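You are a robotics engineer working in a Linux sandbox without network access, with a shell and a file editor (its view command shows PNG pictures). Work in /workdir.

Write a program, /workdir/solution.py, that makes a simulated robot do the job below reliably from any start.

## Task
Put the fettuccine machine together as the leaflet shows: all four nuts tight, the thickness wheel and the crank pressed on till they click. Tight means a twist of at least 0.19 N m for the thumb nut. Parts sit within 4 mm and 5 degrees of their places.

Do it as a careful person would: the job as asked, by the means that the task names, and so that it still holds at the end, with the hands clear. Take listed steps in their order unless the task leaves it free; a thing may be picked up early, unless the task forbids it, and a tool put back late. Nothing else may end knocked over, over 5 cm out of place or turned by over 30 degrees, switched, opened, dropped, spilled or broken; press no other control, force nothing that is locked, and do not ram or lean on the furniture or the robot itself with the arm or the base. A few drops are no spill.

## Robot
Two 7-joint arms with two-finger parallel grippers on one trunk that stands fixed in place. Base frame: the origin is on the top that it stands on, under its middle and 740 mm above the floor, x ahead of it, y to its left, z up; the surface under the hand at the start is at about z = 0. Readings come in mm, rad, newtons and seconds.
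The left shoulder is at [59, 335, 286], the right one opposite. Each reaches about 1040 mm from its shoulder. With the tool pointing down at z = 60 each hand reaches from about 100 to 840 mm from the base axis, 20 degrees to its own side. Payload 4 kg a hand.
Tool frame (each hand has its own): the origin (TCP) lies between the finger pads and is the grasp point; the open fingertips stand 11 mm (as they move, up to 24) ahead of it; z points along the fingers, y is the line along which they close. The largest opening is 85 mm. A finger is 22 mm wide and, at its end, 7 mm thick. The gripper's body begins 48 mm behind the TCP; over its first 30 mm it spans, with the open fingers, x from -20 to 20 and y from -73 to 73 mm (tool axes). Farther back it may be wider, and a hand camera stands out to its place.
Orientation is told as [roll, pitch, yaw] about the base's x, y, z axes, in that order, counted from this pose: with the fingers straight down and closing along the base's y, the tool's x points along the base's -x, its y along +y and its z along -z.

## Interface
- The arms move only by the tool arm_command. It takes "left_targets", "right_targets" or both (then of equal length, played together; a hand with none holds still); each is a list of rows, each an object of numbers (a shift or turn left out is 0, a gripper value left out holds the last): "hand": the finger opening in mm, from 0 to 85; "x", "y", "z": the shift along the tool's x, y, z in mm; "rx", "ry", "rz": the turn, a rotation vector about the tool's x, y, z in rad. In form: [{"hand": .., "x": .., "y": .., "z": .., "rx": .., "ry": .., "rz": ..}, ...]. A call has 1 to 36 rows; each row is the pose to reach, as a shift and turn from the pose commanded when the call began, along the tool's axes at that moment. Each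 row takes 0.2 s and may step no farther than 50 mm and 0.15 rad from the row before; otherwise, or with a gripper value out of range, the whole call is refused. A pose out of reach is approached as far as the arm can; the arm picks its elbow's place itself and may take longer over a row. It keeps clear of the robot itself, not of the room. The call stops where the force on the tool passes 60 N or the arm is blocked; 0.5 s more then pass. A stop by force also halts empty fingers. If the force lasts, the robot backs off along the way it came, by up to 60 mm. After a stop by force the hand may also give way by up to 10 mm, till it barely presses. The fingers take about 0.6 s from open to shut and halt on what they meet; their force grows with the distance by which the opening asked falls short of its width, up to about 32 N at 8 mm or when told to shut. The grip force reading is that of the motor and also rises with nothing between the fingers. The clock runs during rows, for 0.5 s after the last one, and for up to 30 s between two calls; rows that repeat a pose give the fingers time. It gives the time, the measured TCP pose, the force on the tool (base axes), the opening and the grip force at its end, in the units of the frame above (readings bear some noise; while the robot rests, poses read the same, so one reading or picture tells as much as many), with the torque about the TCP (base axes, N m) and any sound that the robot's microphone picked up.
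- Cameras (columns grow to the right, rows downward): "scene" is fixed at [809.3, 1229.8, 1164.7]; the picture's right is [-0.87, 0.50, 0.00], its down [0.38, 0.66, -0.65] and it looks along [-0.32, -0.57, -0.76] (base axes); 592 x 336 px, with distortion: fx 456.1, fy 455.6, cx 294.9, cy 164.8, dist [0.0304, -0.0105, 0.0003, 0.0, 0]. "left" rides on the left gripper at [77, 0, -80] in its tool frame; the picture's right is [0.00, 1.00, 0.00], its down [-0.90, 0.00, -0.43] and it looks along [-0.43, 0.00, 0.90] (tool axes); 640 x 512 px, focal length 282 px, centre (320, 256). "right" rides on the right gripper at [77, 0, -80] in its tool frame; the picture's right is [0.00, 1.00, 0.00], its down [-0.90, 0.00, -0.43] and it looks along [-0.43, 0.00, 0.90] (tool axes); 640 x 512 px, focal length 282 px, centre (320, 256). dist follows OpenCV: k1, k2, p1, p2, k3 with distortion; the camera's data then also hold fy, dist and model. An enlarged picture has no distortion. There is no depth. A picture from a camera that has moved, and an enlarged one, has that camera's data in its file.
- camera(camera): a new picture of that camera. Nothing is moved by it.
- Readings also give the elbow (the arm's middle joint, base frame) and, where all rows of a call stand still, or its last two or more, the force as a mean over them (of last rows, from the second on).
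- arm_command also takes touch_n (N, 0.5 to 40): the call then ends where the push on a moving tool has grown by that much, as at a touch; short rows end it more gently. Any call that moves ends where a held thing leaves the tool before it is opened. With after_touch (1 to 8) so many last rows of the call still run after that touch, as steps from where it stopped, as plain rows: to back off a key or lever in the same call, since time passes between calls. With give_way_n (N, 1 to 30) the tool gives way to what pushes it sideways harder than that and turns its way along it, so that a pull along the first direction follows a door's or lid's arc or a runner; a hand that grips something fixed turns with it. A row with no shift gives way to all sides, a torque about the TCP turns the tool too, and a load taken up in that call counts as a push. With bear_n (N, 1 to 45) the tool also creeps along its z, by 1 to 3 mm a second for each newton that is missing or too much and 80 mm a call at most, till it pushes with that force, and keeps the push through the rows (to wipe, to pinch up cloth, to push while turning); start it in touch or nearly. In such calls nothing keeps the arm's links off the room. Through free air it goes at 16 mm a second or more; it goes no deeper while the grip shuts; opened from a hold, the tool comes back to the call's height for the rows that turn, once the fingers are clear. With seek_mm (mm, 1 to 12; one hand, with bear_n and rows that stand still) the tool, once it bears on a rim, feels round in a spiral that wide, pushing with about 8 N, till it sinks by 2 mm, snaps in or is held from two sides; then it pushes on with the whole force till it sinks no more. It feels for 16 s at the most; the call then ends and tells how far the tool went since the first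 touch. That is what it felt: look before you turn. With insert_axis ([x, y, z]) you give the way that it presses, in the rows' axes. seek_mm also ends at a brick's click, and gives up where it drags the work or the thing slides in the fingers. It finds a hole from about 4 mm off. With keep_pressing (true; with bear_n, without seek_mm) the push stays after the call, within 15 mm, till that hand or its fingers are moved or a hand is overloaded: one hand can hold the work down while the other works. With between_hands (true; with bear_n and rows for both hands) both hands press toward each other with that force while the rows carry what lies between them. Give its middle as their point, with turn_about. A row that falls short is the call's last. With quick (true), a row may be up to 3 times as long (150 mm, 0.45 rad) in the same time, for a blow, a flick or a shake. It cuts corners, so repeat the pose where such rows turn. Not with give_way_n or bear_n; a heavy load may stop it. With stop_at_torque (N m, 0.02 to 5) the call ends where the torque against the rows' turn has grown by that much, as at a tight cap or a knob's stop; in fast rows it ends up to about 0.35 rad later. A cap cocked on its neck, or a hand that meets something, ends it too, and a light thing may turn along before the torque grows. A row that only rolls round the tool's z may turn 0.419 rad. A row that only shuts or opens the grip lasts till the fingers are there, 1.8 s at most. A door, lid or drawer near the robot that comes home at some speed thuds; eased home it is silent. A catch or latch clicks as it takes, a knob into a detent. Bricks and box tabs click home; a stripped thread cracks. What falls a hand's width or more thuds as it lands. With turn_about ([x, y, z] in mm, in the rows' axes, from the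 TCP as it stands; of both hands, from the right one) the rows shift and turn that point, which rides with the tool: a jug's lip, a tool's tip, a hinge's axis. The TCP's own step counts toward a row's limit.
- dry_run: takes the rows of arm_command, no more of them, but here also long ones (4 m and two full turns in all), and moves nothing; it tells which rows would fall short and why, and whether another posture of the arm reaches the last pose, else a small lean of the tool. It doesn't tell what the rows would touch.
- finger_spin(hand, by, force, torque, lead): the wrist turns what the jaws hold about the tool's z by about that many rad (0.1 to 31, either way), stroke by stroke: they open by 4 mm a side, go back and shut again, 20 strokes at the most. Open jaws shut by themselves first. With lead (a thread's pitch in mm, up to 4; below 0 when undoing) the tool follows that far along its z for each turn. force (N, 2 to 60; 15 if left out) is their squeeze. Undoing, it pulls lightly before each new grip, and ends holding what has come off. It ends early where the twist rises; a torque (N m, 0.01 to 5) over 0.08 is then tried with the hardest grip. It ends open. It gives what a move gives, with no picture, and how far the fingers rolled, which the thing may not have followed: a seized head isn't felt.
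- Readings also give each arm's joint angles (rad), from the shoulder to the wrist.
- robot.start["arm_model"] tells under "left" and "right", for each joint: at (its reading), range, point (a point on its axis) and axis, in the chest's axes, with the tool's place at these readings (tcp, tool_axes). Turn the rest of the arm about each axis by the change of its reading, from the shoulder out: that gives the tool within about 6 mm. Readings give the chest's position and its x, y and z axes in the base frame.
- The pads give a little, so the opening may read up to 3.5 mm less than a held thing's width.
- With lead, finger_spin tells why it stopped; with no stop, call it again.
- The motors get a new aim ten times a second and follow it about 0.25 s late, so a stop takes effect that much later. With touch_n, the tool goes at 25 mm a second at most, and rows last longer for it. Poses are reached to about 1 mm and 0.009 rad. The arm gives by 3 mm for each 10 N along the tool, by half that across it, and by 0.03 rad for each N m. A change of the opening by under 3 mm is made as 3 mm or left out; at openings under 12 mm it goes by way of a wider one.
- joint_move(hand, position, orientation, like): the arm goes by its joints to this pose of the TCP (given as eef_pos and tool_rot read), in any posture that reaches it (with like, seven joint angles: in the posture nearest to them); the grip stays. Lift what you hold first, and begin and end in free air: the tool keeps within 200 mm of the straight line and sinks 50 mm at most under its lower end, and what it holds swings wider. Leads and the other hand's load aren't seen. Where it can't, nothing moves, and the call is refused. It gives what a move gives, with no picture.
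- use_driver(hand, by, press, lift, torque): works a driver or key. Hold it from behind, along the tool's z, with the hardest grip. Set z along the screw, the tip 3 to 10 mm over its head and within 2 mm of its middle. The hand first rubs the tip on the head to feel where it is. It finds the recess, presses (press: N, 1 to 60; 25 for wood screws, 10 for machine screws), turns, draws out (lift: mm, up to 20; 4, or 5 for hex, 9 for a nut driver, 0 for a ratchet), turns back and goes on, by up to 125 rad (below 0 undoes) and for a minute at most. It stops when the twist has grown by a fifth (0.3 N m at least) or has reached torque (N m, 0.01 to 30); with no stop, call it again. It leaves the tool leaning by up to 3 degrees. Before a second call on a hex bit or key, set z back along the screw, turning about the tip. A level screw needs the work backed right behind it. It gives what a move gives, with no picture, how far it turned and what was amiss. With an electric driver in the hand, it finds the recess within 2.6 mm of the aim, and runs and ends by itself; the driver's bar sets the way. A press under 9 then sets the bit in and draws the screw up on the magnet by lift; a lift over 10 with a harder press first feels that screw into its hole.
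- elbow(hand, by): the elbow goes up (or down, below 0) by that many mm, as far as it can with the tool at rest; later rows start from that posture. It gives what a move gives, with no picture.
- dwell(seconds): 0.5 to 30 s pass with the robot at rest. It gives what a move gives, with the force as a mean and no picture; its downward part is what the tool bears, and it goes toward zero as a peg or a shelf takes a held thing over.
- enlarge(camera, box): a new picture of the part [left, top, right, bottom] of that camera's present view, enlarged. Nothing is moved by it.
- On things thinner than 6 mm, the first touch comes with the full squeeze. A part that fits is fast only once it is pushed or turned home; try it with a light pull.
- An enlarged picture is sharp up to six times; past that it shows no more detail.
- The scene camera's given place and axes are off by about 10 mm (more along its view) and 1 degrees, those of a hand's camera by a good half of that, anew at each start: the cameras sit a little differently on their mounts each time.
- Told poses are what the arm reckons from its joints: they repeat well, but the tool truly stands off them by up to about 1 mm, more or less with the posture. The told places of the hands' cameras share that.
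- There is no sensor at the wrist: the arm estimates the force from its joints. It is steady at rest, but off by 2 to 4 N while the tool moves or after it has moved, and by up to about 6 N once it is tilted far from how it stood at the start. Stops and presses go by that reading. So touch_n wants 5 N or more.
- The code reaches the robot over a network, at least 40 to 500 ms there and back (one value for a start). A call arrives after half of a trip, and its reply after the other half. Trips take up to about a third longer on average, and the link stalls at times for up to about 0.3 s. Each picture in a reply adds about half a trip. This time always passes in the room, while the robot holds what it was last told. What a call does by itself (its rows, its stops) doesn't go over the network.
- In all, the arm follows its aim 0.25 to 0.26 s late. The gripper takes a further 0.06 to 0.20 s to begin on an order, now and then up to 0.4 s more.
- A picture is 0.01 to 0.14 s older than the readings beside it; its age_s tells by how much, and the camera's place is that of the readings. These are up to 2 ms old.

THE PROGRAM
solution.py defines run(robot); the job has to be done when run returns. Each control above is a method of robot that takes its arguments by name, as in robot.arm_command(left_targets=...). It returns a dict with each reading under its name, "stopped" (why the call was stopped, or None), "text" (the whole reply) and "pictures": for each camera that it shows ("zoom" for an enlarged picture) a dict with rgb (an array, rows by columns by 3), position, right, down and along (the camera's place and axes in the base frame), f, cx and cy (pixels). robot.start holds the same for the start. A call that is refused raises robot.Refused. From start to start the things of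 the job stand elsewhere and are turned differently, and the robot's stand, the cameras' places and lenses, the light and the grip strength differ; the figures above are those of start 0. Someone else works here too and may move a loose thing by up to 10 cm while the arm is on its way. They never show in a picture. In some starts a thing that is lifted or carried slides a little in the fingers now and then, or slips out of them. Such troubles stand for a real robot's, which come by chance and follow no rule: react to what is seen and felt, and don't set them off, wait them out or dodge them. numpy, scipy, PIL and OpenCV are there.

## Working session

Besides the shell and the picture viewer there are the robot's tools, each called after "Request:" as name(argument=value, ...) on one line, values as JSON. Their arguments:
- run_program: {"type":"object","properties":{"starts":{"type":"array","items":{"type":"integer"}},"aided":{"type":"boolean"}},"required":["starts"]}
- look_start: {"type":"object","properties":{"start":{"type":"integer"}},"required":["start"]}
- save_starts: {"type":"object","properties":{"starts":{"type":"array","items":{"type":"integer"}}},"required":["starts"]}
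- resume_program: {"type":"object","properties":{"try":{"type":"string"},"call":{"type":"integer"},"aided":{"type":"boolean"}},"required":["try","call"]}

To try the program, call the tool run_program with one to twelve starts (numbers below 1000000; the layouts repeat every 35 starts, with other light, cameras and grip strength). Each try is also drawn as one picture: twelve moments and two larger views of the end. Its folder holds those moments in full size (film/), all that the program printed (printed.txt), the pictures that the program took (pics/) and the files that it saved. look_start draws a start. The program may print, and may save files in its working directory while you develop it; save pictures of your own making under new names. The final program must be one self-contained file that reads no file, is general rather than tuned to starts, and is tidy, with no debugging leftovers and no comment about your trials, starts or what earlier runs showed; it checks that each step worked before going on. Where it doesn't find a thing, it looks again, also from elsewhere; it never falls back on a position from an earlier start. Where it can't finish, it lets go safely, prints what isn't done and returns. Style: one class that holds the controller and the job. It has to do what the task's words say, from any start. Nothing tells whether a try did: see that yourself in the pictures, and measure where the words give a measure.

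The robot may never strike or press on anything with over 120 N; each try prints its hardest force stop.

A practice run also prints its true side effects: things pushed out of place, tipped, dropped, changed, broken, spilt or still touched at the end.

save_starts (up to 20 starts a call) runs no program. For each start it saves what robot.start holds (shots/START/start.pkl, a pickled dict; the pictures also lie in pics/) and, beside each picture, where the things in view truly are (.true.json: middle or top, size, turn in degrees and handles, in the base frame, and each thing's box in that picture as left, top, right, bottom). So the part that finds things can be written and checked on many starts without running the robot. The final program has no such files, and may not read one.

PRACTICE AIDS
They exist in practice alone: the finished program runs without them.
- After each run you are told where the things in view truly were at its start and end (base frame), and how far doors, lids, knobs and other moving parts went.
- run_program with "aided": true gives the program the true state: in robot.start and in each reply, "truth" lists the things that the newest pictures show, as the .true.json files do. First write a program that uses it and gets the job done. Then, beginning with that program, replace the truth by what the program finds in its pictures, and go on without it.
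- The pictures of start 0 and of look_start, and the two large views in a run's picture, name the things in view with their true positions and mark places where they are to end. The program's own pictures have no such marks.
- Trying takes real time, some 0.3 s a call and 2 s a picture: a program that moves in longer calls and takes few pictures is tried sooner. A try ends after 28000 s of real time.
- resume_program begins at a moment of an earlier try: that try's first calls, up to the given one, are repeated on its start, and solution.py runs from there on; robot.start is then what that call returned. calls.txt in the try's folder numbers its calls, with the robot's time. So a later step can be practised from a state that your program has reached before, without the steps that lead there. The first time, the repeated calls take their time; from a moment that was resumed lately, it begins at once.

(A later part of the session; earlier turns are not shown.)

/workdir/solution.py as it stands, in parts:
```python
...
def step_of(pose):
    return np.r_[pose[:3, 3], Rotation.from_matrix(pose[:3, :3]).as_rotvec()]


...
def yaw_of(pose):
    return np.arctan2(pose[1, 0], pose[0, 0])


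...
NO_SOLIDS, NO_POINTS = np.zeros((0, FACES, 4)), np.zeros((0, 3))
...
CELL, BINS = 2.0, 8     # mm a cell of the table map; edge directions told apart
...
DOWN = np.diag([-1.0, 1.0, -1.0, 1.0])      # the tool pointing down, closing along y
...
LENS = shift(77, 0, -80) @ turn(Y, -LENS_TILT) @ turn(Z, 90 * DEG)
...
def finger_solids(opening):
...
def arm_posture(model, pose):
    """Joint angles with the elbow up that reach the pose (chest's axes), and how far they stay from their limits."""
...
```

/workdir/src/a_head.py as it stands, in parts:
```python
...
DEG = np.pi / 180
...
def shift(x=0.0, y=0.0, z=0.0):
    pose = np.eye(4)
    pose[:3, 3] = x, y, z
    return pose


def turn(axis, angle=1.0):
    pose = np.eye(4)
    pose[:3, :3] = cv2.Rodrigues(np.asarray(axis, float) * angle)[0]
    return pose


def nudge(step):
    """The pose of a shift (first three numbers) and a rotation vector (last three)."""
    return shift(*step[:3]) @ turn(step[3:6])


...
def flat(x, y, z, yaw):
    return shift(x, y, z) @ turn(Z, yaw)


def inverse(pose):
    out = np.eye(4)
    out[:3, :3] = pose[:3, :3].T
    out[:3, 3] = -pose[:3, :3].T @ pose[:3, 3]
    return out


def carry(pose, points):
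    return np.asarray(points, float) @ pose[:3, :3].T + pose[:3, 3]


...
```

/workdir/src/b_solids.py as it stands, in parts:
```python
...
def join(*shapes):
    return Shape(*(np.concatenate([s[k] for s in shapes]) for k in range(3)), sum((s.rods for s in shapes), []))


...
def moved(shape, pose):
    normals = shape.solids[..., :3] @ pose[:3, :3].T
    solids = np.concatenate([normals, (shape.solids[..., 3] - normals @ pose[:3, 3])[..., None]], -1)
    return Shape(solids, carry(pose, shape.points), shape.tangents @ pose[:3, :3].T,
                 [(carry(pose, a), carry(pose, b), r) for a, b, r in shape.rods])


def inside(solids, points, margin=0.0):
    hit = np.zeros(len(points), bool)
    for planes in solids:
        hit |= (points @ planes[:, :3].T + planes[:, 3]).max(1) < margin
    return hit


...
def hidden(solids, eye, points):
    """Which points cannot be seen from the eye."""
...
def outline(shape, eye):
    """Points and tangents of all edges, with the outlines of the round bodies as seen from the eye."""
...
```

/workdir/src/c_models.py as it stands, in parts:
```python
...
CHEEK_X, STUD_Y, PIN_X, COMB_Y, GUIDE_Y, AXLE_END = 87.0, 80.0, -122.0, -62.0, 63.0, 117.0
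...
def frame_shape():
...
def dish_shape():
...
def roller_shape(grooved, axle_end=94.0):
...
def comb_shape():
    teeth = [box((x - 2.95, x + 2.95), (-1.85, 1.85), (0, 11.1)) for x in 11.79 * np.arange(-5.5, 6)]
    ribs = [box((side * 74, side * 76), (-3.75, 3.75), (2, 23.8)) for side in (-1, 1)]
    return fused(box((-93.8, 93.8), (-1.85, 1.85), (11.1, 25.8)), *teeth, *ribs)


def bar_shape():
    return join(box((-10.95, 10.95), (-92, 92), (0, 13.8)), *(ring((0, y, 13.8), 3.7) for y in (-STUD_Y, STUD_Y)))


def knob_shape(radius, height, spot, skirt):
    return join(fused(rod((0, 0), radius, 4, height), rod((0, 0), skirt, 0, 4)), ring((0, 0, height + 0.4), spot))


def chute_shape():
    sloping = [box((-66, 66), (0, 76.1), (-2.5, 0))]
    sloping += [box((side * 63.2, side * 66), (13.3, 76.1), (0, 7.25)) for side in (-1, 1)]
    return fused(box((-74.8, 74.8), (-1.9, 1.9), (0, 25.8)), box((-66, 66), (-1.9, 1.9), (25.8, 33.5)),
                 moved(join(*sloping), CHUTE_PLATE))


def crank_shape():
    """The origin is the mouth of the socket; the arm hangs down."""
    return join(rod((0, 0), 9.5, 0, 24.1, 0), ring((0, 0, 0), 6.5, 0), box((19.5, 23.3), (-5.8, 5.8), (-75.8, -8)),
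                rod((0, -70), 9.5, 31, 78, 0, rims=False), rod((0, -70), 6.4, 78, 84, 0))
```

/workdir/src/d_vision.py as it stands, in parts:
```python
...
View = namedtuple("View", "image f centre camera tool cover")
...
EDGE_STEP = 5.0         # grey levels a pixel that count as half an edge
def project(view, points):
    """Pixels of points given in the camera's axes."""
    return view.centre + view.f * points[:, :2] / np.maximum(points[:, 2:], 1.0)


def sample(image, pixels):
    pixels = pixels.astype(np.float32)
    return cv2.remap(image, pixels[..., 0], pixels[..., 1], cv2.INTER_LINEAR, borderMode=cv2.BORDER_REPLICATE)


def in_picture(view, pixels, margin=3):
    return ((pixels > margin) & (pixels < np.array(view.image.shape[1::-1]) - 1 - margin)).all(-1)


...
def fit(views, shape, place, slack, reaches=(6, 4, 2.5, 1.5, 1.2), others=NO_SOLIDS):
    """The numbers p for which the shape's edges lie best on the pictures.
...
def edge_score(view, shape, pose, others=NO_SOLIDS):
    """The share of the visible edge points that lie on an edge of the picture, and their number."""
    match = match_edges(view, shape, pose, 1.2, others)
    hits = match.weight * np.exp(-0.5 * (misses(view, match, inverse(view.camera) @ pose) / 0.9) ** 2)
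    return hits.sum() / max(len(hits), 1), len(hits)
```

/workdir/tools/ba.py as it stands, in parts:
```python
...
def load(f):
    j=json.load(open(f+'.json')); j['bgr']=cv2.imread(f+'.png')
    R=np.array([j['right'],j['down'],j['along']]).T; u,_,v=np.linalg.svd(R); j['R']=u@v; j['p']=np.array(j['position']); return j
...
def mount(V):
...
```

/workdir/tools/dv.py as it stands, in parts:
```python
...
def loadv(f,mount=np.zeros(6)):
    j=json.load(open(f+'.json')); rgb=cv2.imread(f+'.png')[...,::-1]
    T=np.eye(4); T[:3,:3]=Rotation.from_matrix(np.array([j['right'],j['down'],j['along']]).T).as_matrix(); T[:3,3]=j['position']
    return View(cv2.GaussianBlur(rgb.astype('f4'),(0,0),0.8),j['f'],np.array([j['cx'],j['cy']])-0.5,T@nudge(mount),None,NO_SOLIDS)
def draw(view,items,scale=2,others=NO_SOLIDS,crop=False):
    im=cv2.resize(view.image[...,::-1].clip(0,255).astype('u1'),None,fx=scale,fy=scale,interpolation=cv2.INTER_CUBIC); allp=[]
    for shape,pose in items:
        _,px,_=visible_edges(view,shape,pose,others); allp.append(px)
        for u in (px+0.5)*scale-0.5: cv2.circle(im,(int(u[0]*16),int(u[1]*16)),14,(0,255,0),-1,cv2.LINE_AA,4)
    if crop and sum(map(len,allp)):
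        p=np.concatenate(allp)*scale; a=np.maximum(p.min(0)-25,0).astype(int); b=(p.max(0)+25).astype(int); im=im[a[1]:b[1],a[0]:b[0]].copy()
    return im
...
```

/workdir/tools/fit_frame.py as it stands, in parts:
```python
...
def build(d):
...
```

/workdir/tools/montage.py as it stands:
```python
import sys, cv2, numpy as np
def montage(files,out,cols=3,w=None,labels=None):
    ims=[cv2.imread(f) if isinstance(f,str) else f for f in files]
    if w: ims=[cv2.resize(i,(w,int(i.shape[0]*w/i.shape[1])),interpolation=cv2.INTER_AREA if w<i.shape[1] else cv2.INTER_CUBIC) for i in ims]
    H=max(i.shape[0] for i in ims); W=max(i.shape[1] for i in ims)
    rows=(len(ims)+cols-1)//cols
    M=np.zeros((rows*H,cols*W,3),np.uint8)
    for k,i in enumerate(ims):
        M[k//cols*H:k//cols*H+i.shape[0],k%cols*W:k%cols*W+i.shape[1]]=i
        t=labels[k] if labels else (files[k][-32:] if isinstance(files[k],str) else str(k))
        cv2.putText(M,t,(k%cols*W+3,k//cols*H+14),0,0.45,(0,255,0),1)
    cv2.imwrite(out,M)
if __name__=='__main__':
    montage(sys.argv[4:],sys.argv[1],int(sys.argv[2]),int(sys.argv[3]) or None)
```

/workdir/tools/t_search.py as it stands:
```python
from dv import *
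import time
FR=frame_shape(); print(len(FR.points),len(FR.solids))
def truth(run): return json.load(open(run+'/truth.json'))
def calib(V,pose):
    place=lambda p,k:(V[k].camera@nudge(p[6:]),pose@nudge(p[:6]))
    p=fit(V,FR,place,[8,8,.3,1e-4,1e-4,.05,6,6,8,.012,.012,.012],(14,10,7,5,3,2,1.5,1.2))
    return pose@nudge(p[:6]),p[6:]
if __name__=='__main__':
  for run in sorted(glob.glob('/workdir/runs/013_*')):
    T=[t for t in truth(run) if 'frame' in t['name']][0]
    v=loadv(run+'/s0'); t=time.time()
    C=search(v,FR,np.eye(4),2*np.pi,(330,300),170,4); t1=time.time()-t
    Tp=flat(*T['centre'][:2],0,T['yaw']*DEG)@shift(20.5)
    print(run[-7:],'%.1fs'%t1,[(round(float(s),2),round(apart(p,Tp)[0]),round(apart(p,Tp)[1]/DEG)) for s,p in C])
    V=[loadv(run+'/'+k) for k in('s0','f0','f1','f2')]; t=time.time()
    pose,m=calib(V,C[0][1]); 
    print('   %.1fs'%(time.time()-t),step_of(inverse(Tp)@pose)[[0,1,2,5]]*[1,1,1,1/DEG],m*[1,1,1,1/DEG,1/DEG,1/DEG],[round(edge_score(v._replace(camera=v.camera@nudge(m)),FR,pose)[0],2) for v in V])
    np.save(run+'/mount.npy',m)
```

View /workdir/tmp/m1.png

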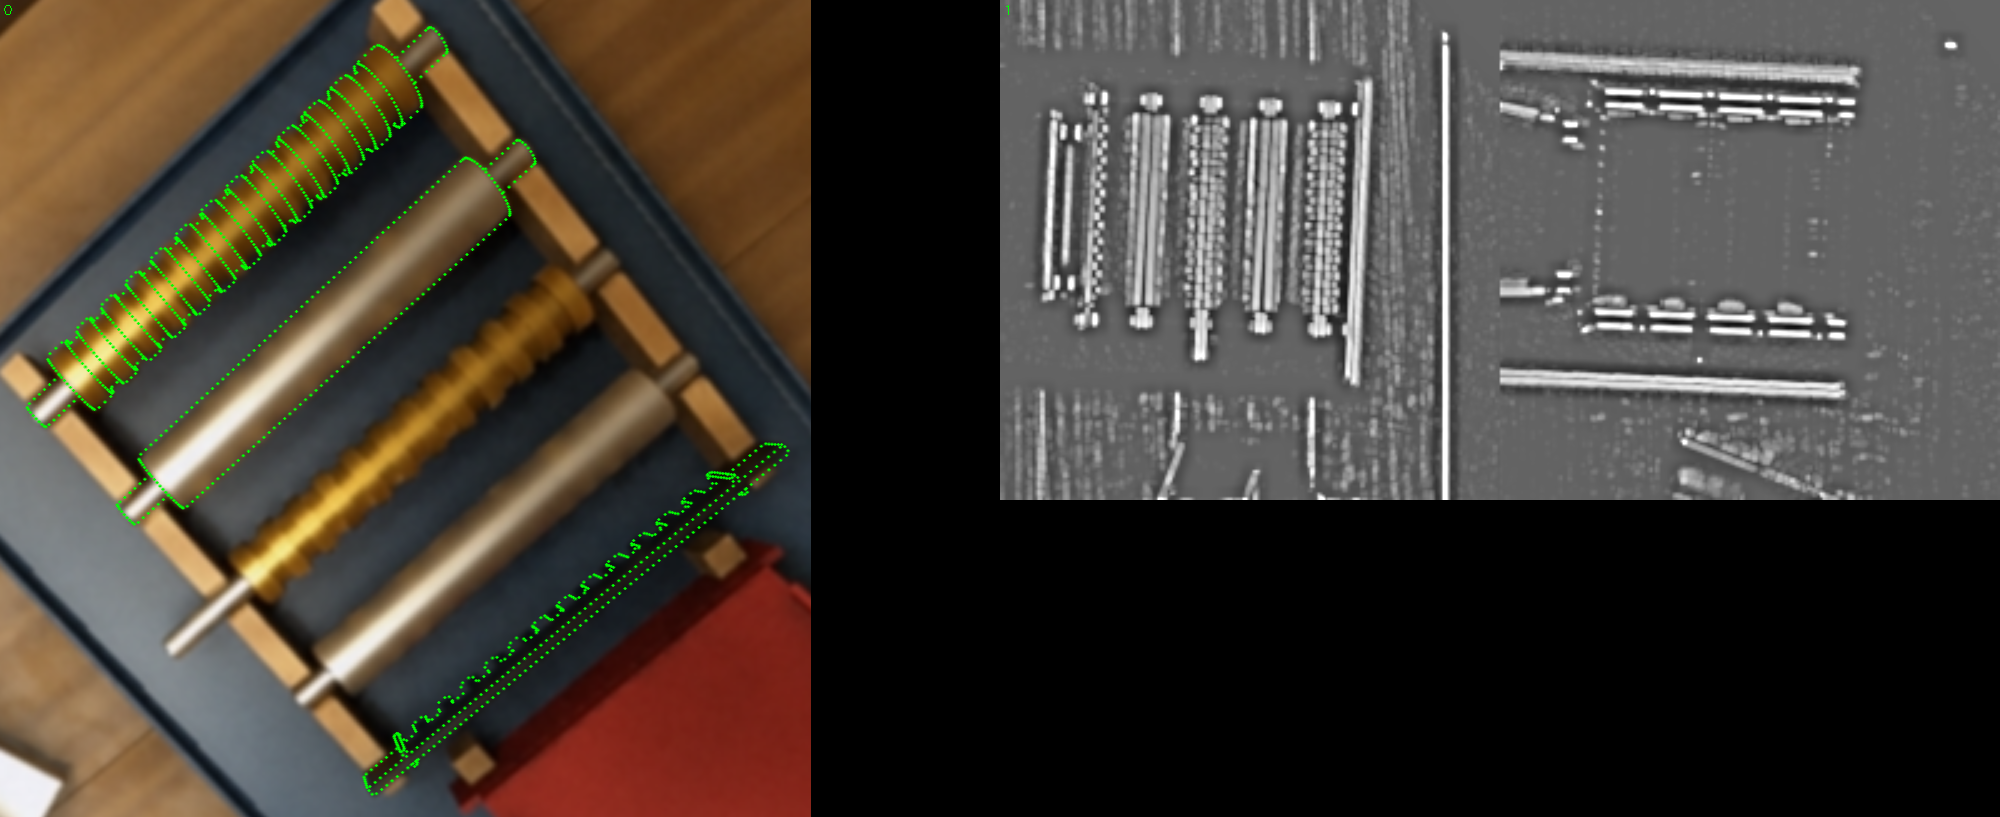

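```bash
cd /workdir/tools; cat > t1.py <<'E'
from dv import *
def col(v,pts):
    px=project(v,carry(inverse(v.camera),pts)); px=px[in_picture(v,px)]
    c=sample(v.image,px[None])[0]+6
    f=np.c_[np.log(c.mean(1)),np.log(c[:,0]/c[:,2]),np.log(c[:,0]/c[:,1])-0.4*np.log(c[:,0]/c[:,2])]
    return ' '.join('%5.2f..%5.2f'%tuple(np.percentile(f[:,k],[10,90])) for k in range(3))
g=np.random.default_rng(0)
def area(c,yaw,a,b,z): return carry(flat(c[0],c[1],z,yaw*DEG),g.uniform(-1,1,(300,3))*[a,b,0])
for name in ['smooth','short','comb','chute','dish','bar','nut','spot','tray','tray2','table']:
  print(name)
  for run in sorted(glob.glob('/workdir/runs/013_*')):
    if run[-2:] in('13','32','21'): continue
    m=np.load(run+'/mount.npy'); s1,s2=loadv(run+'/s1',m),loadv(run+'/s2',m); T=json.load(open(run+'/truth.json'))
    G=lambda n:[t for t in T if n in t['name']][0]
    y=G('comb')['yaw']
    if name in('smooth','short'): r=col(s1,area(G(name)['centre'],y,70,8,30))
    if name=='comb': r=col(s1,area(G(name)['centre'],y,90,0.5,44))
    if name=='chute': r=col(s1,area(G(name)['centre'],y,55,15,65))
    if name=='dish': r=col(s2,area(G(name)['centre'],G(name)['yaw'],55,55,10))
    if name=='bar': r=col(s2,area(G(name)['centre'],0,70,8,18))
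    if name=='nut': r=col(s2,area(np.add(G(name)['centre'],[8.5,0,0]),0,1,2,21))
    if name=='spot': r=col(s2,area(G('nut')['centre'],0,2,2,21))
    if name=='tray': r=col(s1,area(np.add(G('smooth')['centre'],[-23,0,0]),y,70,2,20))
    if name=='tray2': r=col(s2,area(np.add(G('bar')['centre'],[0,28,0]),0,150,8,4))
    if name=='table': r=col(s1,area((280,-220),0,100,40,0))
    print('  ',run[-2:],r)
E
python3 t1.py
```

```text
smooth
   t1  4.61.. 5.55  0.03.. 0.56 -0.04..-0.01
   10  4.45.. 5.54  0.05.. 0.62 -0.03..-0.01
   30  4.43.. 5.41  0.13.. 0.66 -0.02..-0.00
   34  4.68.. 5.53  0.08.. 0.58 -0.04..-0.02
   t4  4.24.. 5.36  0.15.. 0.62 -0.02.. 0.01
short
   t1  4.16.. 5.35  0.66.. 1.73 -0.29..-0.14
   10  4.06.. 5.15  1.08.. 1.81 -0.28..-0.21
   30  4.12.. 5.13  0.96.. 1.86 -0.28..-0.18
   34  4.31.. 5.19  1.02.. 1.71 -0.28..-0.22
   t4  3.83.. 5.04  1.08.. 1.83 -0.28..-0.18
comb
   t1  3.73.. 5.04  0.13.. 0.20 -0.03..-0.02
   10  3.38.. 4.59  0.07.. 0.32 -0.02.. 0.00
   30  3.43.. 3.92  0.17.. 0.34 -0.01.. 0.02
   34  3.38.. 4.70  0.09.. 0.44 -0.03..-0.01
   t4  2.90.. 4.74  0.13.. 0.47 -0.01.. 0.03
chute
   t1  4.33.. 4.47  1.55.. 1.63  0.59.. 0.62
   10  4.16.. 4.39  1.42.. 1.54  0.57.. 0.62
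   30  4.18.. 4.40  1.37.. 1.52  0.54.. 0.59
   34  4.33.. 4.56  1.48.. 1.58  0.58.. 0.61
   t4  3.76.. 4.14  1.63.. 1.76  0.64.. 0.69
dish
   t1  5.13.. 5.47  0.19.. 0.32 -0.05..-0.04
   10  5.50.. 5.55  0.05.. 0.17 -0.05..-0.02
   30  5.42.. 5.46  0.04.. 0.11 -0.02..-0.01
   34  5.33.. 5.51  0.15.. 0.30 -0.06..-0.04
   t4  5.11.. 5.42  0.21.. 0.32 -0.02..-0.01
bar
   t1  4.44.. 4.75  0.78.. 1.07  0.29.. 0.44
   10  4.69.. 4.81  0.86.. 1.21  0.38.. 0.52
   30  4.45.. 4.53  1.29.. 1.40  0.56.. 0.60
   34  4.43.. 4.76  1.08.. 1.48  0.46.. 0.60
   t4  4.25.. 4.65  1.09.. 1.45  0.47.. 0.61
nut
   t1  4.32.. 4.65  0.43.. 0.70 -0.15..-0.07
   10  4.01.. 4.06  0.21.. 0.36 -0.02.. 0.00
   30  4.15.. 4.19  0.10.. 0.23 -0.01..-0.00
   34  4.28.. 4.30  0.18.. 0.33 -0.04..-0.02
   t4  4.15.. 4.18  0.17.. 0.26  0.01.. 0.02
spot
   t1  5.19.. 5.25  0.85.. 1.01 -0.25..-0.21
   10  5.06.. 5.07  1.16.. 1.25 -0.25..-0.21
   30  5.07.. 5.11  0.98.. 1.15 -0.25..-0.20
   34  5.24.. 5.26  0.98.. 1.08 -0.27..-0.24
   t4  5.12.. 5.16  0.95.. 1.20 -0.25..-0.18
tray
   t1  4.01.. 4.45 -0.14.. 0.03 -0.05..-0.03
   10  3.86.. 4.62 -0.18..-0.01 -0.03..-0.01
   30  3.52.. 4.48 -0.21..-0.03 -0.04..-0.01
   34  3.91.. 4.42 -0.20..-0.03 -0.05..-0.02
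   t4  3.59.. 4.16 -0.22..-0.03 -0.03.. 0.01
tray2
   t1  4.17.. 4.72 -0.13.. 0.77 -0.05..-0.03
   10  4.42.. 4.82 -0.26..-0.08 -0.04..-0.02
   30  4.45.. 4.64 -0.29.. 0.26 -0.04..-0.02
   34  4.35.. 4.75 -0.23.. 0.78 -0.06..-0.03
   t4  4.20.. 4.63 -0.19.. 0.82 -0.03..-0.00
table
   t1  3.89.. 4.31  1.08.. 1.24 -0.07..-0.03
   10  4.09.. 4.25  1.08.. 1.23 -0.05..-0.01
   30  4.21.. 4.37  1.08.. 1.23 -0.05..-0.01
   34  4.21.. 4.45  1.07.. 1.20 -0.05..-0.02
   t4  3.73.. 4.04  1.08.. 1.24 -0.04.. 0.01
```

```bash
cd /workdir; cat > src/d_z_search.py <<'E'


def edge_maps(view, plan):
    """For each direction, how clearly each cell of a plan of the table shows such an edge."""
    dx, dy = cv2.Sobel(plan, -1, 1, 0, scale=0.125), cv2.Sobel(plan, -1, 0, 1, scale=0.125)
    xx, yy, xy = ((a * b).mean(2) for a, b in ((dx, dx), (dy, dy), (dx, dy)))
    energy = xx + yy + 1e-6
    strength = energy / (energy + EDGE_STEP ** 2 + cv2.blur(energy, (9, 9)))
    maps = []
    for angle in np.arange(BINS) * np.pi / BINS:
        c, s = float(np.cos(angle)), float(np.sin(angle))
        clear = cv2.dilate(strength * ((c * c * xx + 2 * c * s * xy + s * s * yy) / energy) ** 6, np.ones((3, 3)))
        maps.append(clear - 0.7 * cv2.blur(clear, (21, 21)))
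    return maps


def some(rows, count):
    return rows[np.random.default_rng(0).permutation(len(rows))[:count]]


def stencil(part, rest):
    """How a part at rest looks from above: rows of x, y, z, edge direction (nan for its colour) and weight."""
    lying, sky = moved(part.shape, rest), np.array([1.0, 2.0, 3000.0])
    points, tangents = outline(lying, sky)
    rim = ~hidden(lying.solids, sky, points) & (abs(tangents[:, 2]) < 0.75)
    edges = np.c_[points, np.arctan2(tangents[:, 1], tangents[:, 0]) + np.pi / 2][rim]
    groups = [(some(edges, 150), 1.0)]
    if part.colour:
        across = np.c_[np.cos(edges[:, 3]), np.sin(edges[:, 3]), 0 * edges[:, 3]]
        halo = np.concatenate([edges[:, :3] + gap * across for gap in (-9, -5, 5, 9)])
        clear = ~sum(hidden(lying.solids, sky, halo + [x, y, -200]) for x in (-2, 2) for y in (-2, 2)).astype(bool)
        groups += [(np.c_[spots, np.full(len(spots), np.nan)], weight)
                   for spots, weight in ((some(carry(rest, part.core), 70), 0.5), (some(halo[clear], 70), -0.4))]
    rows = []
    for spots, weight in groups:
        far = np.linalg.norm(spots[:, :2] - edges[:, :2].mean(0), axis=1)
        share = 1 + (far / far.mean()) ** 3
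        rows.append(np.c_[spots, weight * share / share.sum()])
    return np.concatenate(rows)


def search(view, part, rest, middle, radius, count):
    """The best poses of a part near `middle`, each its pose at rest shifted and turned on the table."""
    spots = stencil(part, rest)
    extent, level = np.linalg.norm(spots[:, :2], axis=1).max(), np.median(spots[:, 2])
    pad, span = int(extent / CELL) + 2, 2 * int(radius / CELL) + 1
    size = span + 2 * pad
    corner = np.asarray(middle[:2]) - CELL * (size // 2)
    x, y = np.meshgrid(*2 * [(np.arange(2 * size) - 0.5) * CELL / 2])
    pixels = project(view, carry(inverse(view.camera) @ shift(*corner, level), np.c_[x.ravel(), y.ravel(), 0 * x.ravel()]))
    pixels = pixels.reshape(*x.shape, 2)
    plan = sample(view.image, pixels)
    maps = edge_maps(view, plan) + [has_colour(plan, part.colour)]
    maps = [cv2.resize(m * in_picture(view, pixels), (size, size), interpolation=cv2.INTER_AREA) for m in maps]
    layers, nadir, eye = {}, (view.camera[:2, 3] - corner) / CELL, view.camera[2, 3] - level
    storeys = np.round((spots[:, 2] - level) / 4).astype(int)
    for storey in set(storeys):
        scale = 1 - 4 * storey / eye
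        layers[storey] = [cv2.warpAffine(m, np.c_[scale * np.eye(2), (1 - scale) * nadir], (size, size)) for m in maps]
    period = 2 * np.pi / symmetry_at(part, rest)
    best, best_yaw = np.full((span, span), -np.inf, np.float32), np.zeros((span, span))
    for yaw in np.linspace(0, period, max(1, int(period * extent / (1.3 * CELL))), endpoint=False):
        cells = np.round(carry(turn(Z, yaw), spots[:, :3])[:, :2] / CELL).astype(int) + pad
        kinds = np.nan_to_num(np.round((spots[:, 3] + yaw) * BINS / np.pi) % BINS, nan=BINS).astype(int)
        total = np.zeros((span, span), np.float32)
        for (u, v), kind, storey, weight in zip(cells, kinds, storeys, spots[:, 4]):
            total = cv2.scaleAdd(layers[storey][kind][v:v + span, u:u + span], weight, total)
        best_yaw[total > best] = yaw
        best = np.maximum(best, total)
    rows, columns = np.nonzero(best == cv2.dilate(best, np.ones((9, 9))))
    order = np.argsort(-best[rows, columns])[:count]
    return [(best[v, u], flat(*(corner + CELL * (np.array([u, v]) + pad)), 0, best_yaw[v, u]) @ rest)
            for v, u in zip(rows[order], columns[order])]
E
cat >> src/d_vision.py <<'E'


def has_colour(rgb, colour):
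    """From 0 to 1, how well each pixel lies within one of the colour's ranges of brightness, warmth and redness."""
    red, green, blue = np.moveaxis(np.log(rgb + 6), -1, 0)
    tones = np.stack([(red + green + blue) / 3, red - blue, 0.6 * red - green + 0.4 * blue], -1)
    out = np.zeros(rgb.shape[:-1], np.float32)
    for low, high in colour:
        margin = (np.minimum(tones - np.float32(low), np.float32(high) - tones) / np.float32([0.4, 0.16, 0.08])).min(-1)
        out = np.maximum(out, np.clip(margin + 0.5, 0, 1))
    return out
E
sed -i 's/^EDGE_STEP = .*/&\nCELL, BINS = 2.0, 8     # mm a cell of a plan of the table; edge directions told apart/' src/d_vision.py
cat >> src/c_models.py <<'E'


# A colour is a list of ranges (lowest, highest) of log brightness, warmth (red over blue) and redness.
STEEL = [((4.1, -0.02, -0.12), (9, 0.78, 0.12))]
BRASS = [((0, 0.4, -1), (9, 9, -0.11)), ((5.3, -0.1, -1), (9, 9, 0.1))]
BLACK = [((0, 0.05, -0.12), (5.3, 0.65, 0.12))]
WHITE = [((4.6, -0.08, -0.15), (9, 0.7, 0.12))]
RED = [((0, 0, 0.13), (9, 9, 9))]

# core: points well inside the body; symmetry: how many turns about its own x and z leave it looking the same.
Part = namedtuple("Part", "name shape core colour symmetry")
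ROUND = 360


def part_of(name, shape, colour=(), symmetry=(1, 1)):
    spots = np.random.default_rng(0).uniform(shape.points.min(0), shape.points.max(0), (6000, 3))
    return Part(name, shape, spots[inside(shape.solids, spots, -0.8)][:200], colour, symmetry)


def symmetry_at(part, rest):
    """How many turns about the upright leave a part at rest looking the same."""
    return part.symmetry[1] if abs(rest[2, 2]) > 0.99 else 1


FRAME = part_of("frame", frame_shape())
DISH = part_of("flour dish", dish_shape(), WHITE, (1, 2))
SMOOTH = part_of("smooth roller", roller_shape(False), STEEL, (ROUND, 2))
SHORT = part_of("short grooved roller", roller_shape(True), BRASS, (ROUND, 2))
LONG = part_of("long grooved roller", roller_shape(True, AXLE_END), BRASS, (ROUND, 1))
COMB = part_of("comb", comb_shape(), BLACK, (1, 2))
BAR = part_of("bearing bar", bar_shape(), RED, (2, 2))
NUT = part_of("thumb nut", knob_shape(12.2, 17, 5.05, 9), (), (1, ROUND))
WHEEL = part_of("thickness wheel", knob_shape(15, 20.2, 8.7, 16.5), (), (1, ROUND))
CHUTE = part_of("feed chute", chute_shape(), RED)
CRANK = part_of("crank", crank_shape())
E
cd tools; cat > t_parts.py <<'E'
from dv import *
import time
P={'smooth roller':(SMOOTH,shift(z=24),'s1'),'short grooved roller':(SHORT,shift(z=24),'s1'),'long grooved roller':(LONG,shift(z=24),'s1'),
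'scraper comb':(COMB,shift(z=19),'s1'),'feed chute':(CHUTE,shift(z=7)@turn(X,-1.8*DEG),'s1'),
'flour dish':(DISH,shift(z=4),'s2'),'bearing bar':(BAR,shift(z=4),'s2'),'thumb nut':(NUT,shift(z=4),'s2'),
'thickness wheel':(WHEEL,shift(z=2),'s2'),'hand crank':(CRANK,shift(z=13.5)@turn(X,90*DEG),'s2')}
for name,(part,rest,pic) in P.items():
  if not any(k in name for k in sys.argv[2:]): continue
  print(name); sh=part.shape
  for run in sorted(glob.glob('/workdir/runs/013_*'))[::int(sys.argv[1])]:
    T=np.array([t['centre'] for t in json.load(open(run+'/truth.json')) if t['name']==name] or [[0,0,0]])
    v=loadv(run+'/'+pic,np.load(run+'/mount.npy')); t=time.time()
    C=search(v,part,rest,(300,0) if pic=='s1' else (330,680),220,len(T)+2); t1=time.time()-t; out=[]
    for s,pose in C:
        p=fit([v],sh,lambda p,k:(v.camera,shift(*p[:3])@pose@turn(pose[2,:3],p[3])),[4,4,2,.04],(4,2.5,1.5,1.2))
        pose=shift(*p[:3])@pose@turn(pose[2,:3],p[3]); c=carry(pose,(sh.points.min(0)+sh.points.max(0))/2)
        out.append('%.2f/%.2f d%d'%(s,edge_score(v,sh,pose)[0],np.linalg.norm(T[:,:2]-c[:2],axis=1).min()))
    print('  ',run[-2:],'%.1fs'%(t1),' | '.join(out))
E
python3 t_parts.py 1 roller comb chute bar
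```

```text
smooth roller
   t1 0.9s 0.51/0.37 d4 | 0.48/0.67 d1 | 0.43/0.34 d15 | 0.41/0.50 d15
   10 0.7s 0.59/0.64 d2 | 0.56/0.60 d1 | 0.51/0.44 d14 | 0.48/0.45 d13
   13 0.7s 0.50/0.38 d4 | 0.48/0.39 d105 | 0.45/0.29 d11 | 0.45/0.27 d14
   21 0.7s 0.61/0.69 d1 | 0.59/0.61 d1 | 0.48/0.45 d16 | 0.47/0.49 d16
   30 0.7s 0.61/0.62 d0 | 0.59/0.69 d0 | 0.55/0.44 d15 | 0.51/0.51 d15
   32 0.7s 0.57/0.71 d1 | 0.54/0.65 d1 | 0.43/0.46 d14 | 0.42/0.43 d14
   34 0.7s 0.62/0.65 d0 | 0.60/0.62 d0 | 0.50/0.42 d15 | 0.48/0.49 d16
   t4 0.9s 0.53/0.54 d1 | 0.44/0.34 d14 | 0.44/0.35 d17 | 0.42/0.60 d1
short grooved roller
   t1 1.0s 0.55/0.26 d1 | 0.50/0.23 d94 | 0.47/0.27 d95
   10 1.0s 0.55/0.33 d2 | 0.54/0.29 d89 | 0.39/0.22 d244
   13 0.9s 0.51/0.32 d0 | 0.46/0.29 d93 | 0.44/0.31 d95
   21 1.0s 0.57/0.32 d1 | 0.52/0.31 d95 | 0.40/0.21 d89
   30 1.0s 0.56/0.33 d0 | 0.55/0.33 d94 | 0.41/0.20 d220
   32 0.9s 0.55/0.34 d1 | 0.50/0.33 d92 | 0.44/0.33 d93
   34 1.0s 0.57/0.30 d0 | 0.52/0.23 d94 | 0.44/0.28 d95
   t4 1.0s 0.55/0.27 d2 | 0.53/0.22 d94 | 0.37/0.21 d80
long grooved roller
   t1 1.7s 0.53/0.26 d96 | 0.52/0.25 d6 | 0.40/0.25 d14
   10 1.7s 0.52/0.35 d1 | 0.52/0.33 d95 | 0.37/0.24 d50
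   13 1.7s 0.51/0.31 d97 | 0.49/0.28 d7 | 0.42/0.26 d102
   21 1.6s 0.53/0.31 d96 | 0.52/0.32 d1 | 0.48/0.24 d17
   30 1.6s 0.54/0.33 d0 | 0.53/0.32 d93 | 0.39/0.21 d216
   32 1.7s 0.51/0.32 d95 | 0.50/0.28 d5 | 0.48/0.31 d8
   34 1.7s 0.55/0.30 d97 | 0.54/0.28 d5 | 0.40/0.38 d236
   t4 1.7s 0.52/0.24 d4 | 0.51/0.27 d97 | 0.35/0.21 d51
scraper comb
   t1 0.8s 0.52/0.49 d7 | 0.45/0.38 d44 | 0.45/0.32 d35
   10 0.7s 0.46/0.32 d138 | 0.46/0.32 d138 | 0.43/0.29 d41
   13 0.8s 0.42/0.31 d100 | 0.41/0.29 d98 | 0.41/0.42 d35
   21 0.7s 0.48/0.34 d136 | 0.47/0.41 d169 | 0.47/0.35 d3
   30 0.7s 0.51/0.33 d140 | 0.47/0.30 d121 | 0.47/0.34 d138
   32 0.7s 0.58/0.57 d10 | 0.54/0.59 d4 | 0.47/0.46 d37
   34 0.7s 0.48/0.37 d140 | 0.47/0.28 d142 | 0.47/0.37 d39
   t4 0.7s 0.47/0.40 d3 | 0.45/0.31 d139 | 0.43/0.28 d146
feed chute
   t1 1.5s 0.75/0.56 d4 | 0.43/0.28 d11 | 0.41/0.28 d18
   10 1.6s 0.69/0.73 d0 | 0.39/0.24 d30 | 0.36/0.36 d41
   13 1.5s 0.53/0.42 d14 | 0.52/0.31 d11 | 0.45/0.40 d13
   21 1.4s 0.74/0.65 d2 | 0.44/0.29 d11 | 0.41/0.27 d23
   30 1.4s 0.63/0.67 d0 | 0.39/0.32 d20 | 0.39/0.27 d29
   32 1.5s 0.44/0.19 d23 | 0.36/0.17 d48 | 0.36/0.25 d39
   34 1.5s 0.74/0.67 d0 | 0.48/0.42 d18 | 0.45/0.32 d9
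   t4 2.2s 0.70/0.63 d0 | 0.41/0.32 d8 | 0.41/0.25 d20
bearing bar
   t1 1.0s 0.91/0.72 d1 | 0.84/0.87 d1 | 0.46/0.42 d71 | 0.44/0.53 d82
   10 0.9s 0.96/0.86 d0 | 0.83/0.94 d0 | 0.59/0.64 d42 | 0.53/0.71 d43
   13 1.0s 0.89/0.77 d0 | 0.85/0.91 d0 | 0.53/0.70 d32 | 0.44/0.42 d104
   21 0.9s 0.86/0.92 d1 | 0.76/0.90 d1 | 0.53/0.71 d34 | 0.47/0.67 d33
   30 0.9s 0.86/0.93 d1 | 0.77/0.90 d1 | 0.54/0.72 d34 | 0.48/0.67 d42
   32 0.9s 0.91/0.81 d0 | 0.84/0.93 d0 | 0.58/0.62 d35 | 0.48/0.49 d72
   34 0.9s 0.85/0.92 d0 | 0.75/0.88 d0 | 0.53/0.71 d35 | 0.47/0.65 d42
   t4 0.9s 0.85/0.93 d0 | 0.76/0.91 d1 | 0.54/0.69 d42 | 0.48/0.68 d42
```

```bash
cd /workdir/tools; cat > t1.py <<'E'
from dv import *
from t_search import *
for run in sorted(glob.glob('/workdir/runs/013_*')):
    T=truth(run); m=np.load(run+'/mount.npy'); F=[t for t in T if 'frame' in t['name']][0]
    G=lambda n:[t for t in T if n in t['name']]
    scene=join(*[moved(BAR.shape,flat(*t['centre'][:2],4,90*DEG)) for t in G('bar')],*[moved(NUT.shape,flat(*t['centre'][:2],4,0)) for t in G('nut')],moved(DISH.shape,flat(*G('dish')[0]['centre'][:2],4,G('dish')[0]['yaw']*DEG)))
    v=loadv(run+'/s2',m); p=fit([v],scene,lambda p,k:(v.camera@nudge(p),np.eye(4)),[1,1,1,.01,.01,.01])
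    j=json.load(open(run+'/s2.json'))
    print(run[-2:],'s2',p*[1,1,1,1/DEG,1/DEG,1/DEG],j['f'],j['age_s'])
    V=[loadv(run+'/'+k,m) for k in('s0','f0','f1','f2')]; Tp=flat(*F['centre'][:2],0,F['yaw']*DEG)@shift(20.5)
    for v in V:
        p=fit([v],FR,lambda p,k:(v.camera,Tp@nudge(p)),[3,3,3,1e-5,1e-5,.02]); print('     ',p[[0,1,2,5]]*[1,1,1,1/DEG],end='')
    print()
E
python3 t1.py
```

```text
3506 27
t1 s2 [-0.035 -0.028  0.377 -0.134 -0.141  0.425] 366.0 0.044
      [0.79  0.722 0.523 0.648]      [0.837 0.703 0.188 0.64 ]      [1.047 0.406 0.321 0.652]      [ 0.771  0.585 -0.022  0.685]
10 s2 [-0.224  0.218  0.597 -0.087  0.043 -0.156] 366.0 0.127
      [-0.498 -1.255  0.03   0.16 ]      [-0.442 -1.084  0.039  0.135]      [ 0.367 -0.955  0.576  0.133]      [-0.451 -1.157 -0.088  0.134]
13 s2 [-0.167  0.027 -0.036  0.055  0.017 -0.144] 366.0 0.106
      [ 0.976  0.236 -0.036  0.113]      [1.003 0.27  0.057 0.148]      [ 1.053  0.26  -0.29   0.149]      [0.982 0.302 0.201 0.144]
21 s2 [ 0.054  0.162 -0.411  0.148 -0.084  0.099] 366.0 0.024
      [-0.518  0.182 -0.244  0.275]      [-0.445  0.179 -0.06   0.304]      [-0.338  0.288 -0.286  0.294]      [-0.362  0.224  0.08   0.306]
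30 s2 [-0.015  0.123 -0.136  0.111  0.063 -0.003] 366.0 0.036
      [ 1.026  0.886 -0.314  0.373]      [ 0.971  0.94  -0.038  0.377]      [ 1.02   1.066 -0.383  0.378]      [ 1.075  0.955 -0.055  0.391]
32 s2 [-0.112  0.134  0.034  0.07  -0.081  0.276] 366.0 0.095
      [ 0.84  -0.754 -0.013 -0.114]      [ 0.833 -0.725 -0.286 -0.158]      [ 0.814 -0.803  0.038 -0.118]      [ 0.798 -0.734  0.14  -0.146]
34 s2 [ 0.037  0.232  0.276  0.075 -0.009 -0.01 ] 366.0 0.038
      [ 1.083 -0.299  0.085 -0.473]      [ 0.97  -0.47   0.196 -0.479]      [ 0.912 -0.402  0.214 -0.46 ]      [ 1.036 -0.444  0.173 -0.481]
t4 s2 [-0.052  0.183  0.207  0.089 -0.042 -0.377] 366.0 0.115
      [ 1.15  -0.405 -0.166 -0.44 ]      [ 1.34  -0.319  0.081 -0.441]      [ 1.111 -0.296  0.021 -0.391]      [ 1.282 -0.247  0.001 -0.422]
```

```bash
cd /workdir/tools; cat > t1.py <<'E'
from dv import *
ims=[]
for s in (1,13):
    run='/workdir/runs/013_start%d'%s
    v=loadv(run+'/s1',np.load(run+'/mount.npy'))
    T=json.load(open(run+'/truth.json')); G=lambda n:[t for t in T if n in t['name']]; y=G('comb')[0]['yaw']*DEG
    items=[(SMOOTH.shape,flat(*t['centre'],y)) for t in G('smooth')]+[(COMB.shape,flat(*G('comb')[0]['centre'][:2],19,y))]
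    ims.append(draw(v,items,3,crop=True))
montage(ims,'/workdir/tmp/m1.png',2)
E
python3 t1.py
```

```text
(no output)
```

View /workdir/tmp/m1.png

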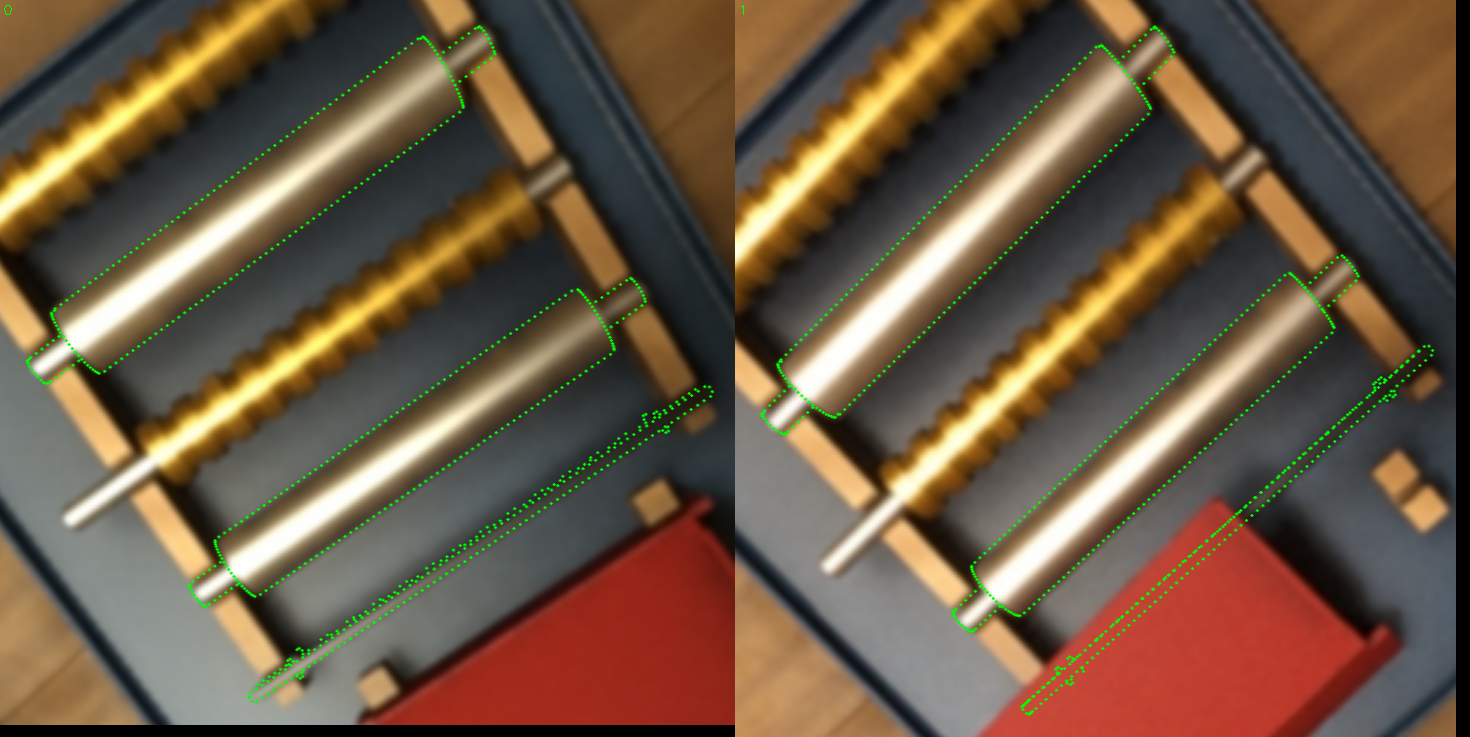

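```bash
cd /workdir
cat > src/g_control.py <<'E'


# ---------------------------------------------------------------- the controller and the job

class Assembler:
    """The left hand does the work; the right one only backs the machine."""

    def __init__(self, robot):
        self.robot = robot
        self.now = dict(robot.start)
        self.arms = robot.start["arm_model"]
        self.chest = shift(*self.now["chest position"])
        self.mount = np.eye(4)      # how the hand camera truly sits, against how it is told to sit
        self.frame = None           # the frame's pose
        self.built = []             # the parts set in so far, with their poses in the frame's axes

    # ------------------------------------------------------------ moving

    def call(self, control, **arguments):
        self.now.update(getattr(self.robot, control)(**arguments))
        return self.now["stopped"]

    def tool(self, hand="left"):
        pose = shift(*self.now[hand + "_eef_pos"])
        pose[:3, :3] = Rotation.from_euler("xyz", self.now[hand + "_tool_rot"]).as_matrix()
        return pose @ DOWN

    def opening(self, hand="left"):
        return self.now[hand + "_gripper_width"]

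    def posture(self, pose, hand="left"):
        return arm_posture(self.arms[hand], inverse(self.chest) @ pose)

    def ease(self, *poses):
        """How far the left arm's joints stay from their limits over these poses."""
        return min(self.posture(pose)[1] for pose in poses)

    def play(self, poses, hand="left", opening=None, **options):
        """Lead the tool through the poses, a row each. Gives why it stopped early, if it did."""
        for first in range(0, len(poses), 36):
            back = inverse(self.tool(hand))
            rows = [dict(zip(("x", "y", "z", "rx", "ry", "rz"), step_of(back @ pose).tolist()))
                    for pose in poses[first:first + 36]]
            if opening is not None:
                rows[0]["hand"] = float(opening)
            if self.call("arm_command", **{hand + "_targets": rows}, **options):
                break
        return self.now["stopped"]

    def move(self, goal, hand="left", stride=25.0, **options):
        """Go straight to the goal, starting and ending gently."""
        start = self.tool(hand)
        step = step_of(inverse(start) @ goal)
        count = int(1.3 * max(np.linalg.norm(step[:3]) / stride, np.linalg.norm(step[3:]) / 0.12)) + 1
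        t = np.arange(1, count + 1) / count
        return self.play([start @ nudge(step * k) for k in t - np.sin(2 * np.pi * t) / 22], hand, **options)

    def lift(self, by, **options):
        return self.move(shift(z=by) @ self.tool(options.get("hand", "left")), **options)

    def grip(self, opening, hand="left"):
        self.play([self.tool(hand)], hand, opening)
        return self.opening(hand)

    def swing(self, goal, hand="left"):
        """Go to the goal by the joints, into the posture with the elbow up."""
        joints, spare = self.posture(goal, hand)
        if spare < 0:
            raise RuntimeError(f"the {hand} arm cannot reach {goal[:3, 3].round()}")
        angles = Rotation.from_matrix((goal @ DOWN)[:3, :3]).as_euler("xyz")
        return self.call("joint_move", hand=hand, position=goal[:3, 3].tolist(), orientation=angles.tolist(),
                         like=joints.tolist())

    def travel(self, goal, height=230.0):
        """Go to the goal by way of a height that clears everything."""
        stopped = self.tool()[2, 3] < height - 5 and self.lift(height - self.tool()[2, 3])
        stopped = stopped or self.swing(shift(z=max(height - goal[2, 3], 0)) @ goal)
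        return stopped or (goal[2, 3] < height and self.move(goal))

    # ------------------------------------------------------------ seeing

    def snap(self, target=None, zoom=1.0):
        """A picture from the left hand, enlarged round the target."""
        self.call("dwell", seconds=0.5)
        tool, half = self.tool(), np.array([320, 256]) / zoom
        spot = carry(inverse(tool @ LENS @ self.mount), target)
        middle = np.clip([320, 256] + 282 * spot[:2] / spot[2], half, [640, 512] - half)
        self.call("enlarge", camera="left", box=np.r_[middle - half, middle + half].tolist())
        picture = self.now["pictures"]["zoom"]
        camera = shift(*picture["position"])
        camera[:3, :3] = Rotation.from_matrix(np.transpose([picture[k] for k in ("right", "down", "along")])).as_matrix()
        return View(cv2.GaussianBlur(picture["rgb"].astype(np.float32), (0, 0), 0.8), picture["f"],
                    np.array([picture["cx"], picture["cy"]]) - 0.5, camera @ self.mount, tool,
                    moved(finger_solids(self.opening()), tool).solids)

    def look(self, target, distance, zoom, heading=0.0, slant=0.0):
        """Look down at the target, leaning toward the heading (counted from the way back to the shoulder)."""
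        away = np.asarray(target[:2]) - self.arms["left"]["point"][0][:2]
        eye = flat(*target, np.arctan2(-away[1], -away[0]) + heading) @ turn(Y, -slant)
        for farther in (0, 40, 80, 120):
            goal = eye @ shift(z=distance + farther) @ turn(Y, 11 * DEG) @ DOWN @ shift(*-LENS[:3, 3])
            if self.ease(goal) > 0.05:
                break
        self.travel(goal, min(230.0, goal[2, 3]))
        return self.snap(target, zoom)
E
cat > src/h_job.py <<'E'

    # ------------------------------------------------------------ the frame

    def find_frame(self):
        middle = (330, 310, 100) if self.frame is None else carry(self.frame, (-20, 0, 100))
        for heading, distance in ((0, 380), (60, 400), (-60, 440)):
            view = self.look(middle, distance, 1.3, heading * DEG)
            fits = [settle(view, FRAME, pose, 5, 14) for _, pose in search(view, FRAME, np.eye(4), middle, 170, 3)]
            score, pose = max(((edge_score(view, FRAME.shape, pose)[0], pose) for pose in fits), key=lambda c: c[0])
            print("frame", score, pose[:3, 3], yaw_of(pose) / DEG)
            if score > 0.4:
                self.frame = flat(*pose[:2, 3], 0, yaw_of(pose))
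                return view
        raise RuntimeError("the frame is not to be seen")

    def calibrate(self, first):
        """Learn from several views of the frame how the camera sits on the hand."""
        middle = carry(self.frame, (-20, 0, 100))
        views = [first] + [self.look(middle, distance, zoom, heading * DEG, slant * DEG) for distance, zoom, heading, slant
                           in ((300, 1.4, -100, 12), (230, 1.1, 0, -8), (300, 1.4, 100, 12))]
        p = fit(views, FRAME.shape, lambda p, k: (views[k].camera @ nudge(p[6:]), self.frame @ nudge(p[:6])),
                [8, 8, 0.3, 1e-4, 1e-4, 0.05, 6, 6, 8, 0.012, 0.012, 0.012], (14, 10, 7, 5, 3, 2, 1.5, 1.2))
        self.frame, self.mount = self.frame @ flat(*p[:2], 0, p[5]), nudge(p[6:])
        print("mount", p[6:] * [1, 1, 1, 1 / DEG, 1 / DEG, 1 / DEG],
              [edge_score(v._replace(camera=v.camera @ self.mount), FRAME.shape, self.frame)[0] for v in views])
E
cat >> src/d_vision.py <<'E'


def settle(view, part, pose, rise=1.0, reach=4.0, others=NO_SOLIDS):
    """Refine the pose of a part that rests on something: it may shift, and turn about the upright."""
    def place(p, _=0):
        return view.camera, shift(*p[:3]) @ pose @ turn(pose[2, :3], p[3])
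    return place(fit([view], part.shape, place, [5, 5, rise, 0.05], np.geomspace(reach, 1.2, 5), others))[1]
E
cat > tools/build.sh <<'E'
#!/bin/bash
# build.sh body.py : production sources + a development body
cd /workdir; cat src/[a-h]_*.py tools/devtail.py "$1" > solution.py; python3 -c "import ast;ast.parse(open('solution.py').read())"
E
chmod +x tools/build.sh
cat > tools/devtail.py <<'E'


import json, pickle
np.set_printoptions(suppress=True, precision=2, linewidth=200)
np.set_printoptions(legacy='1.25')
def true_of(A, name, k=0):
    t = [t for t in A.now['truth'] if name in t['name']]
    return t[k] if t else None
E
cat > tmp/body.py <<'E'
def run(robot):
    A=Assembler(robot)
    A.swing(flat(330,-320,380,-90*DEG)@DOWN,'right')
    A.calibrate(A.find_frame())
    def rep(tag):
        print(tag,A.now['stopped'],'F',A.now['left_ft_force'],'T',A.now['left_wrist_torque'],'w',A.opening(),'q',A.now['left_joint angles'])
    def stroke(grip,w0,w1,rot,dx):
        pivot=carry(A.frame,(-20,0,0))
        opts=[A.frame@grip@turn(Z,f) for f in (0,np.pi)]
        path=lambda g,t: shift(*(pivot+np.array(dx)*t))@turn(Z,rot*t)@shift(*-pivot)@g
        g=max(opts,key=lambda g:A.ease(*[path(g,t) for t in np.linspace(0,1,7)]))
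        A.grip(w0); A.travel(shift(z=55)@g); A.move(g,touch_n=8); rep('down'); A.grip(w1); rep('grip')
        n=int(max(abs(rot)/0.05,np.linalg.norm(dx)/5))+1
        for part in np.array_split(np.arange(1,n+1)/n,3):
            A.play([path(g,t) for t in part]); rep('stroke')
        want=path(A.frame,1)
        if w0==w1: A.move(A.tool()@turn(Z,np.sign(rot)*0.2))
        A.grip(w0); A.lift(70); A.find_frame(); print('   error',step_of(inverse(want)@A.frame)[[0,1,5]]*[1,1,1/DEG])
    # gearbox grip
    stroke(shift(-119,0,125-25+20)@DOWN,80,0,-30*DEG,(0,0,0))
    stroke(shift(-119,0,125-25+20)@DOWN,80,0,0,(-20,-25,0))
    for side,s in((-1,1),(-1,-1)):
        g=turn(Z,0 if side>0 else np.pi)@shift(87,12.5*s,125-22+13)@turn(Z,90*DEG+s*50*DEG)@DOWN
        stroke(g,80,80,s*(12+45)*DEG,(0,0,0))
E
tools/build.sh tmp/body.py
```

```text
(no output)
```

```bash
cd /workdir; python3 - <<'E'
s=open('tmp/body.py').read()
s=s.replace("A.grip(w0); A.travel(shift(z=55)@g); A.move(g,touch_n=8); rep('down'); A.grip(w1); rep('grip')",
"g0=g@turn(Z,np.sign(rot)*12*DEG*(w0==w1))\n        A.grip(w0); A.travel(shift(z=55)@g0); A.move(g0,touch_n=8); rep('down'); A.grip(w1); A.move(g); rep('grip')")
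s=s.replace("s*50*DEG","s*62*DEG").replace("s*(12+45)*DEG","s*60*DEG").replace("for side,s in((-1,1),(-1,-1))","for side,s in((-1,-1),(1,1))")
open('tmp/body.py','w').write(s)
E
tools/build.sh tmp/body.py
```

```text
(no output)
```

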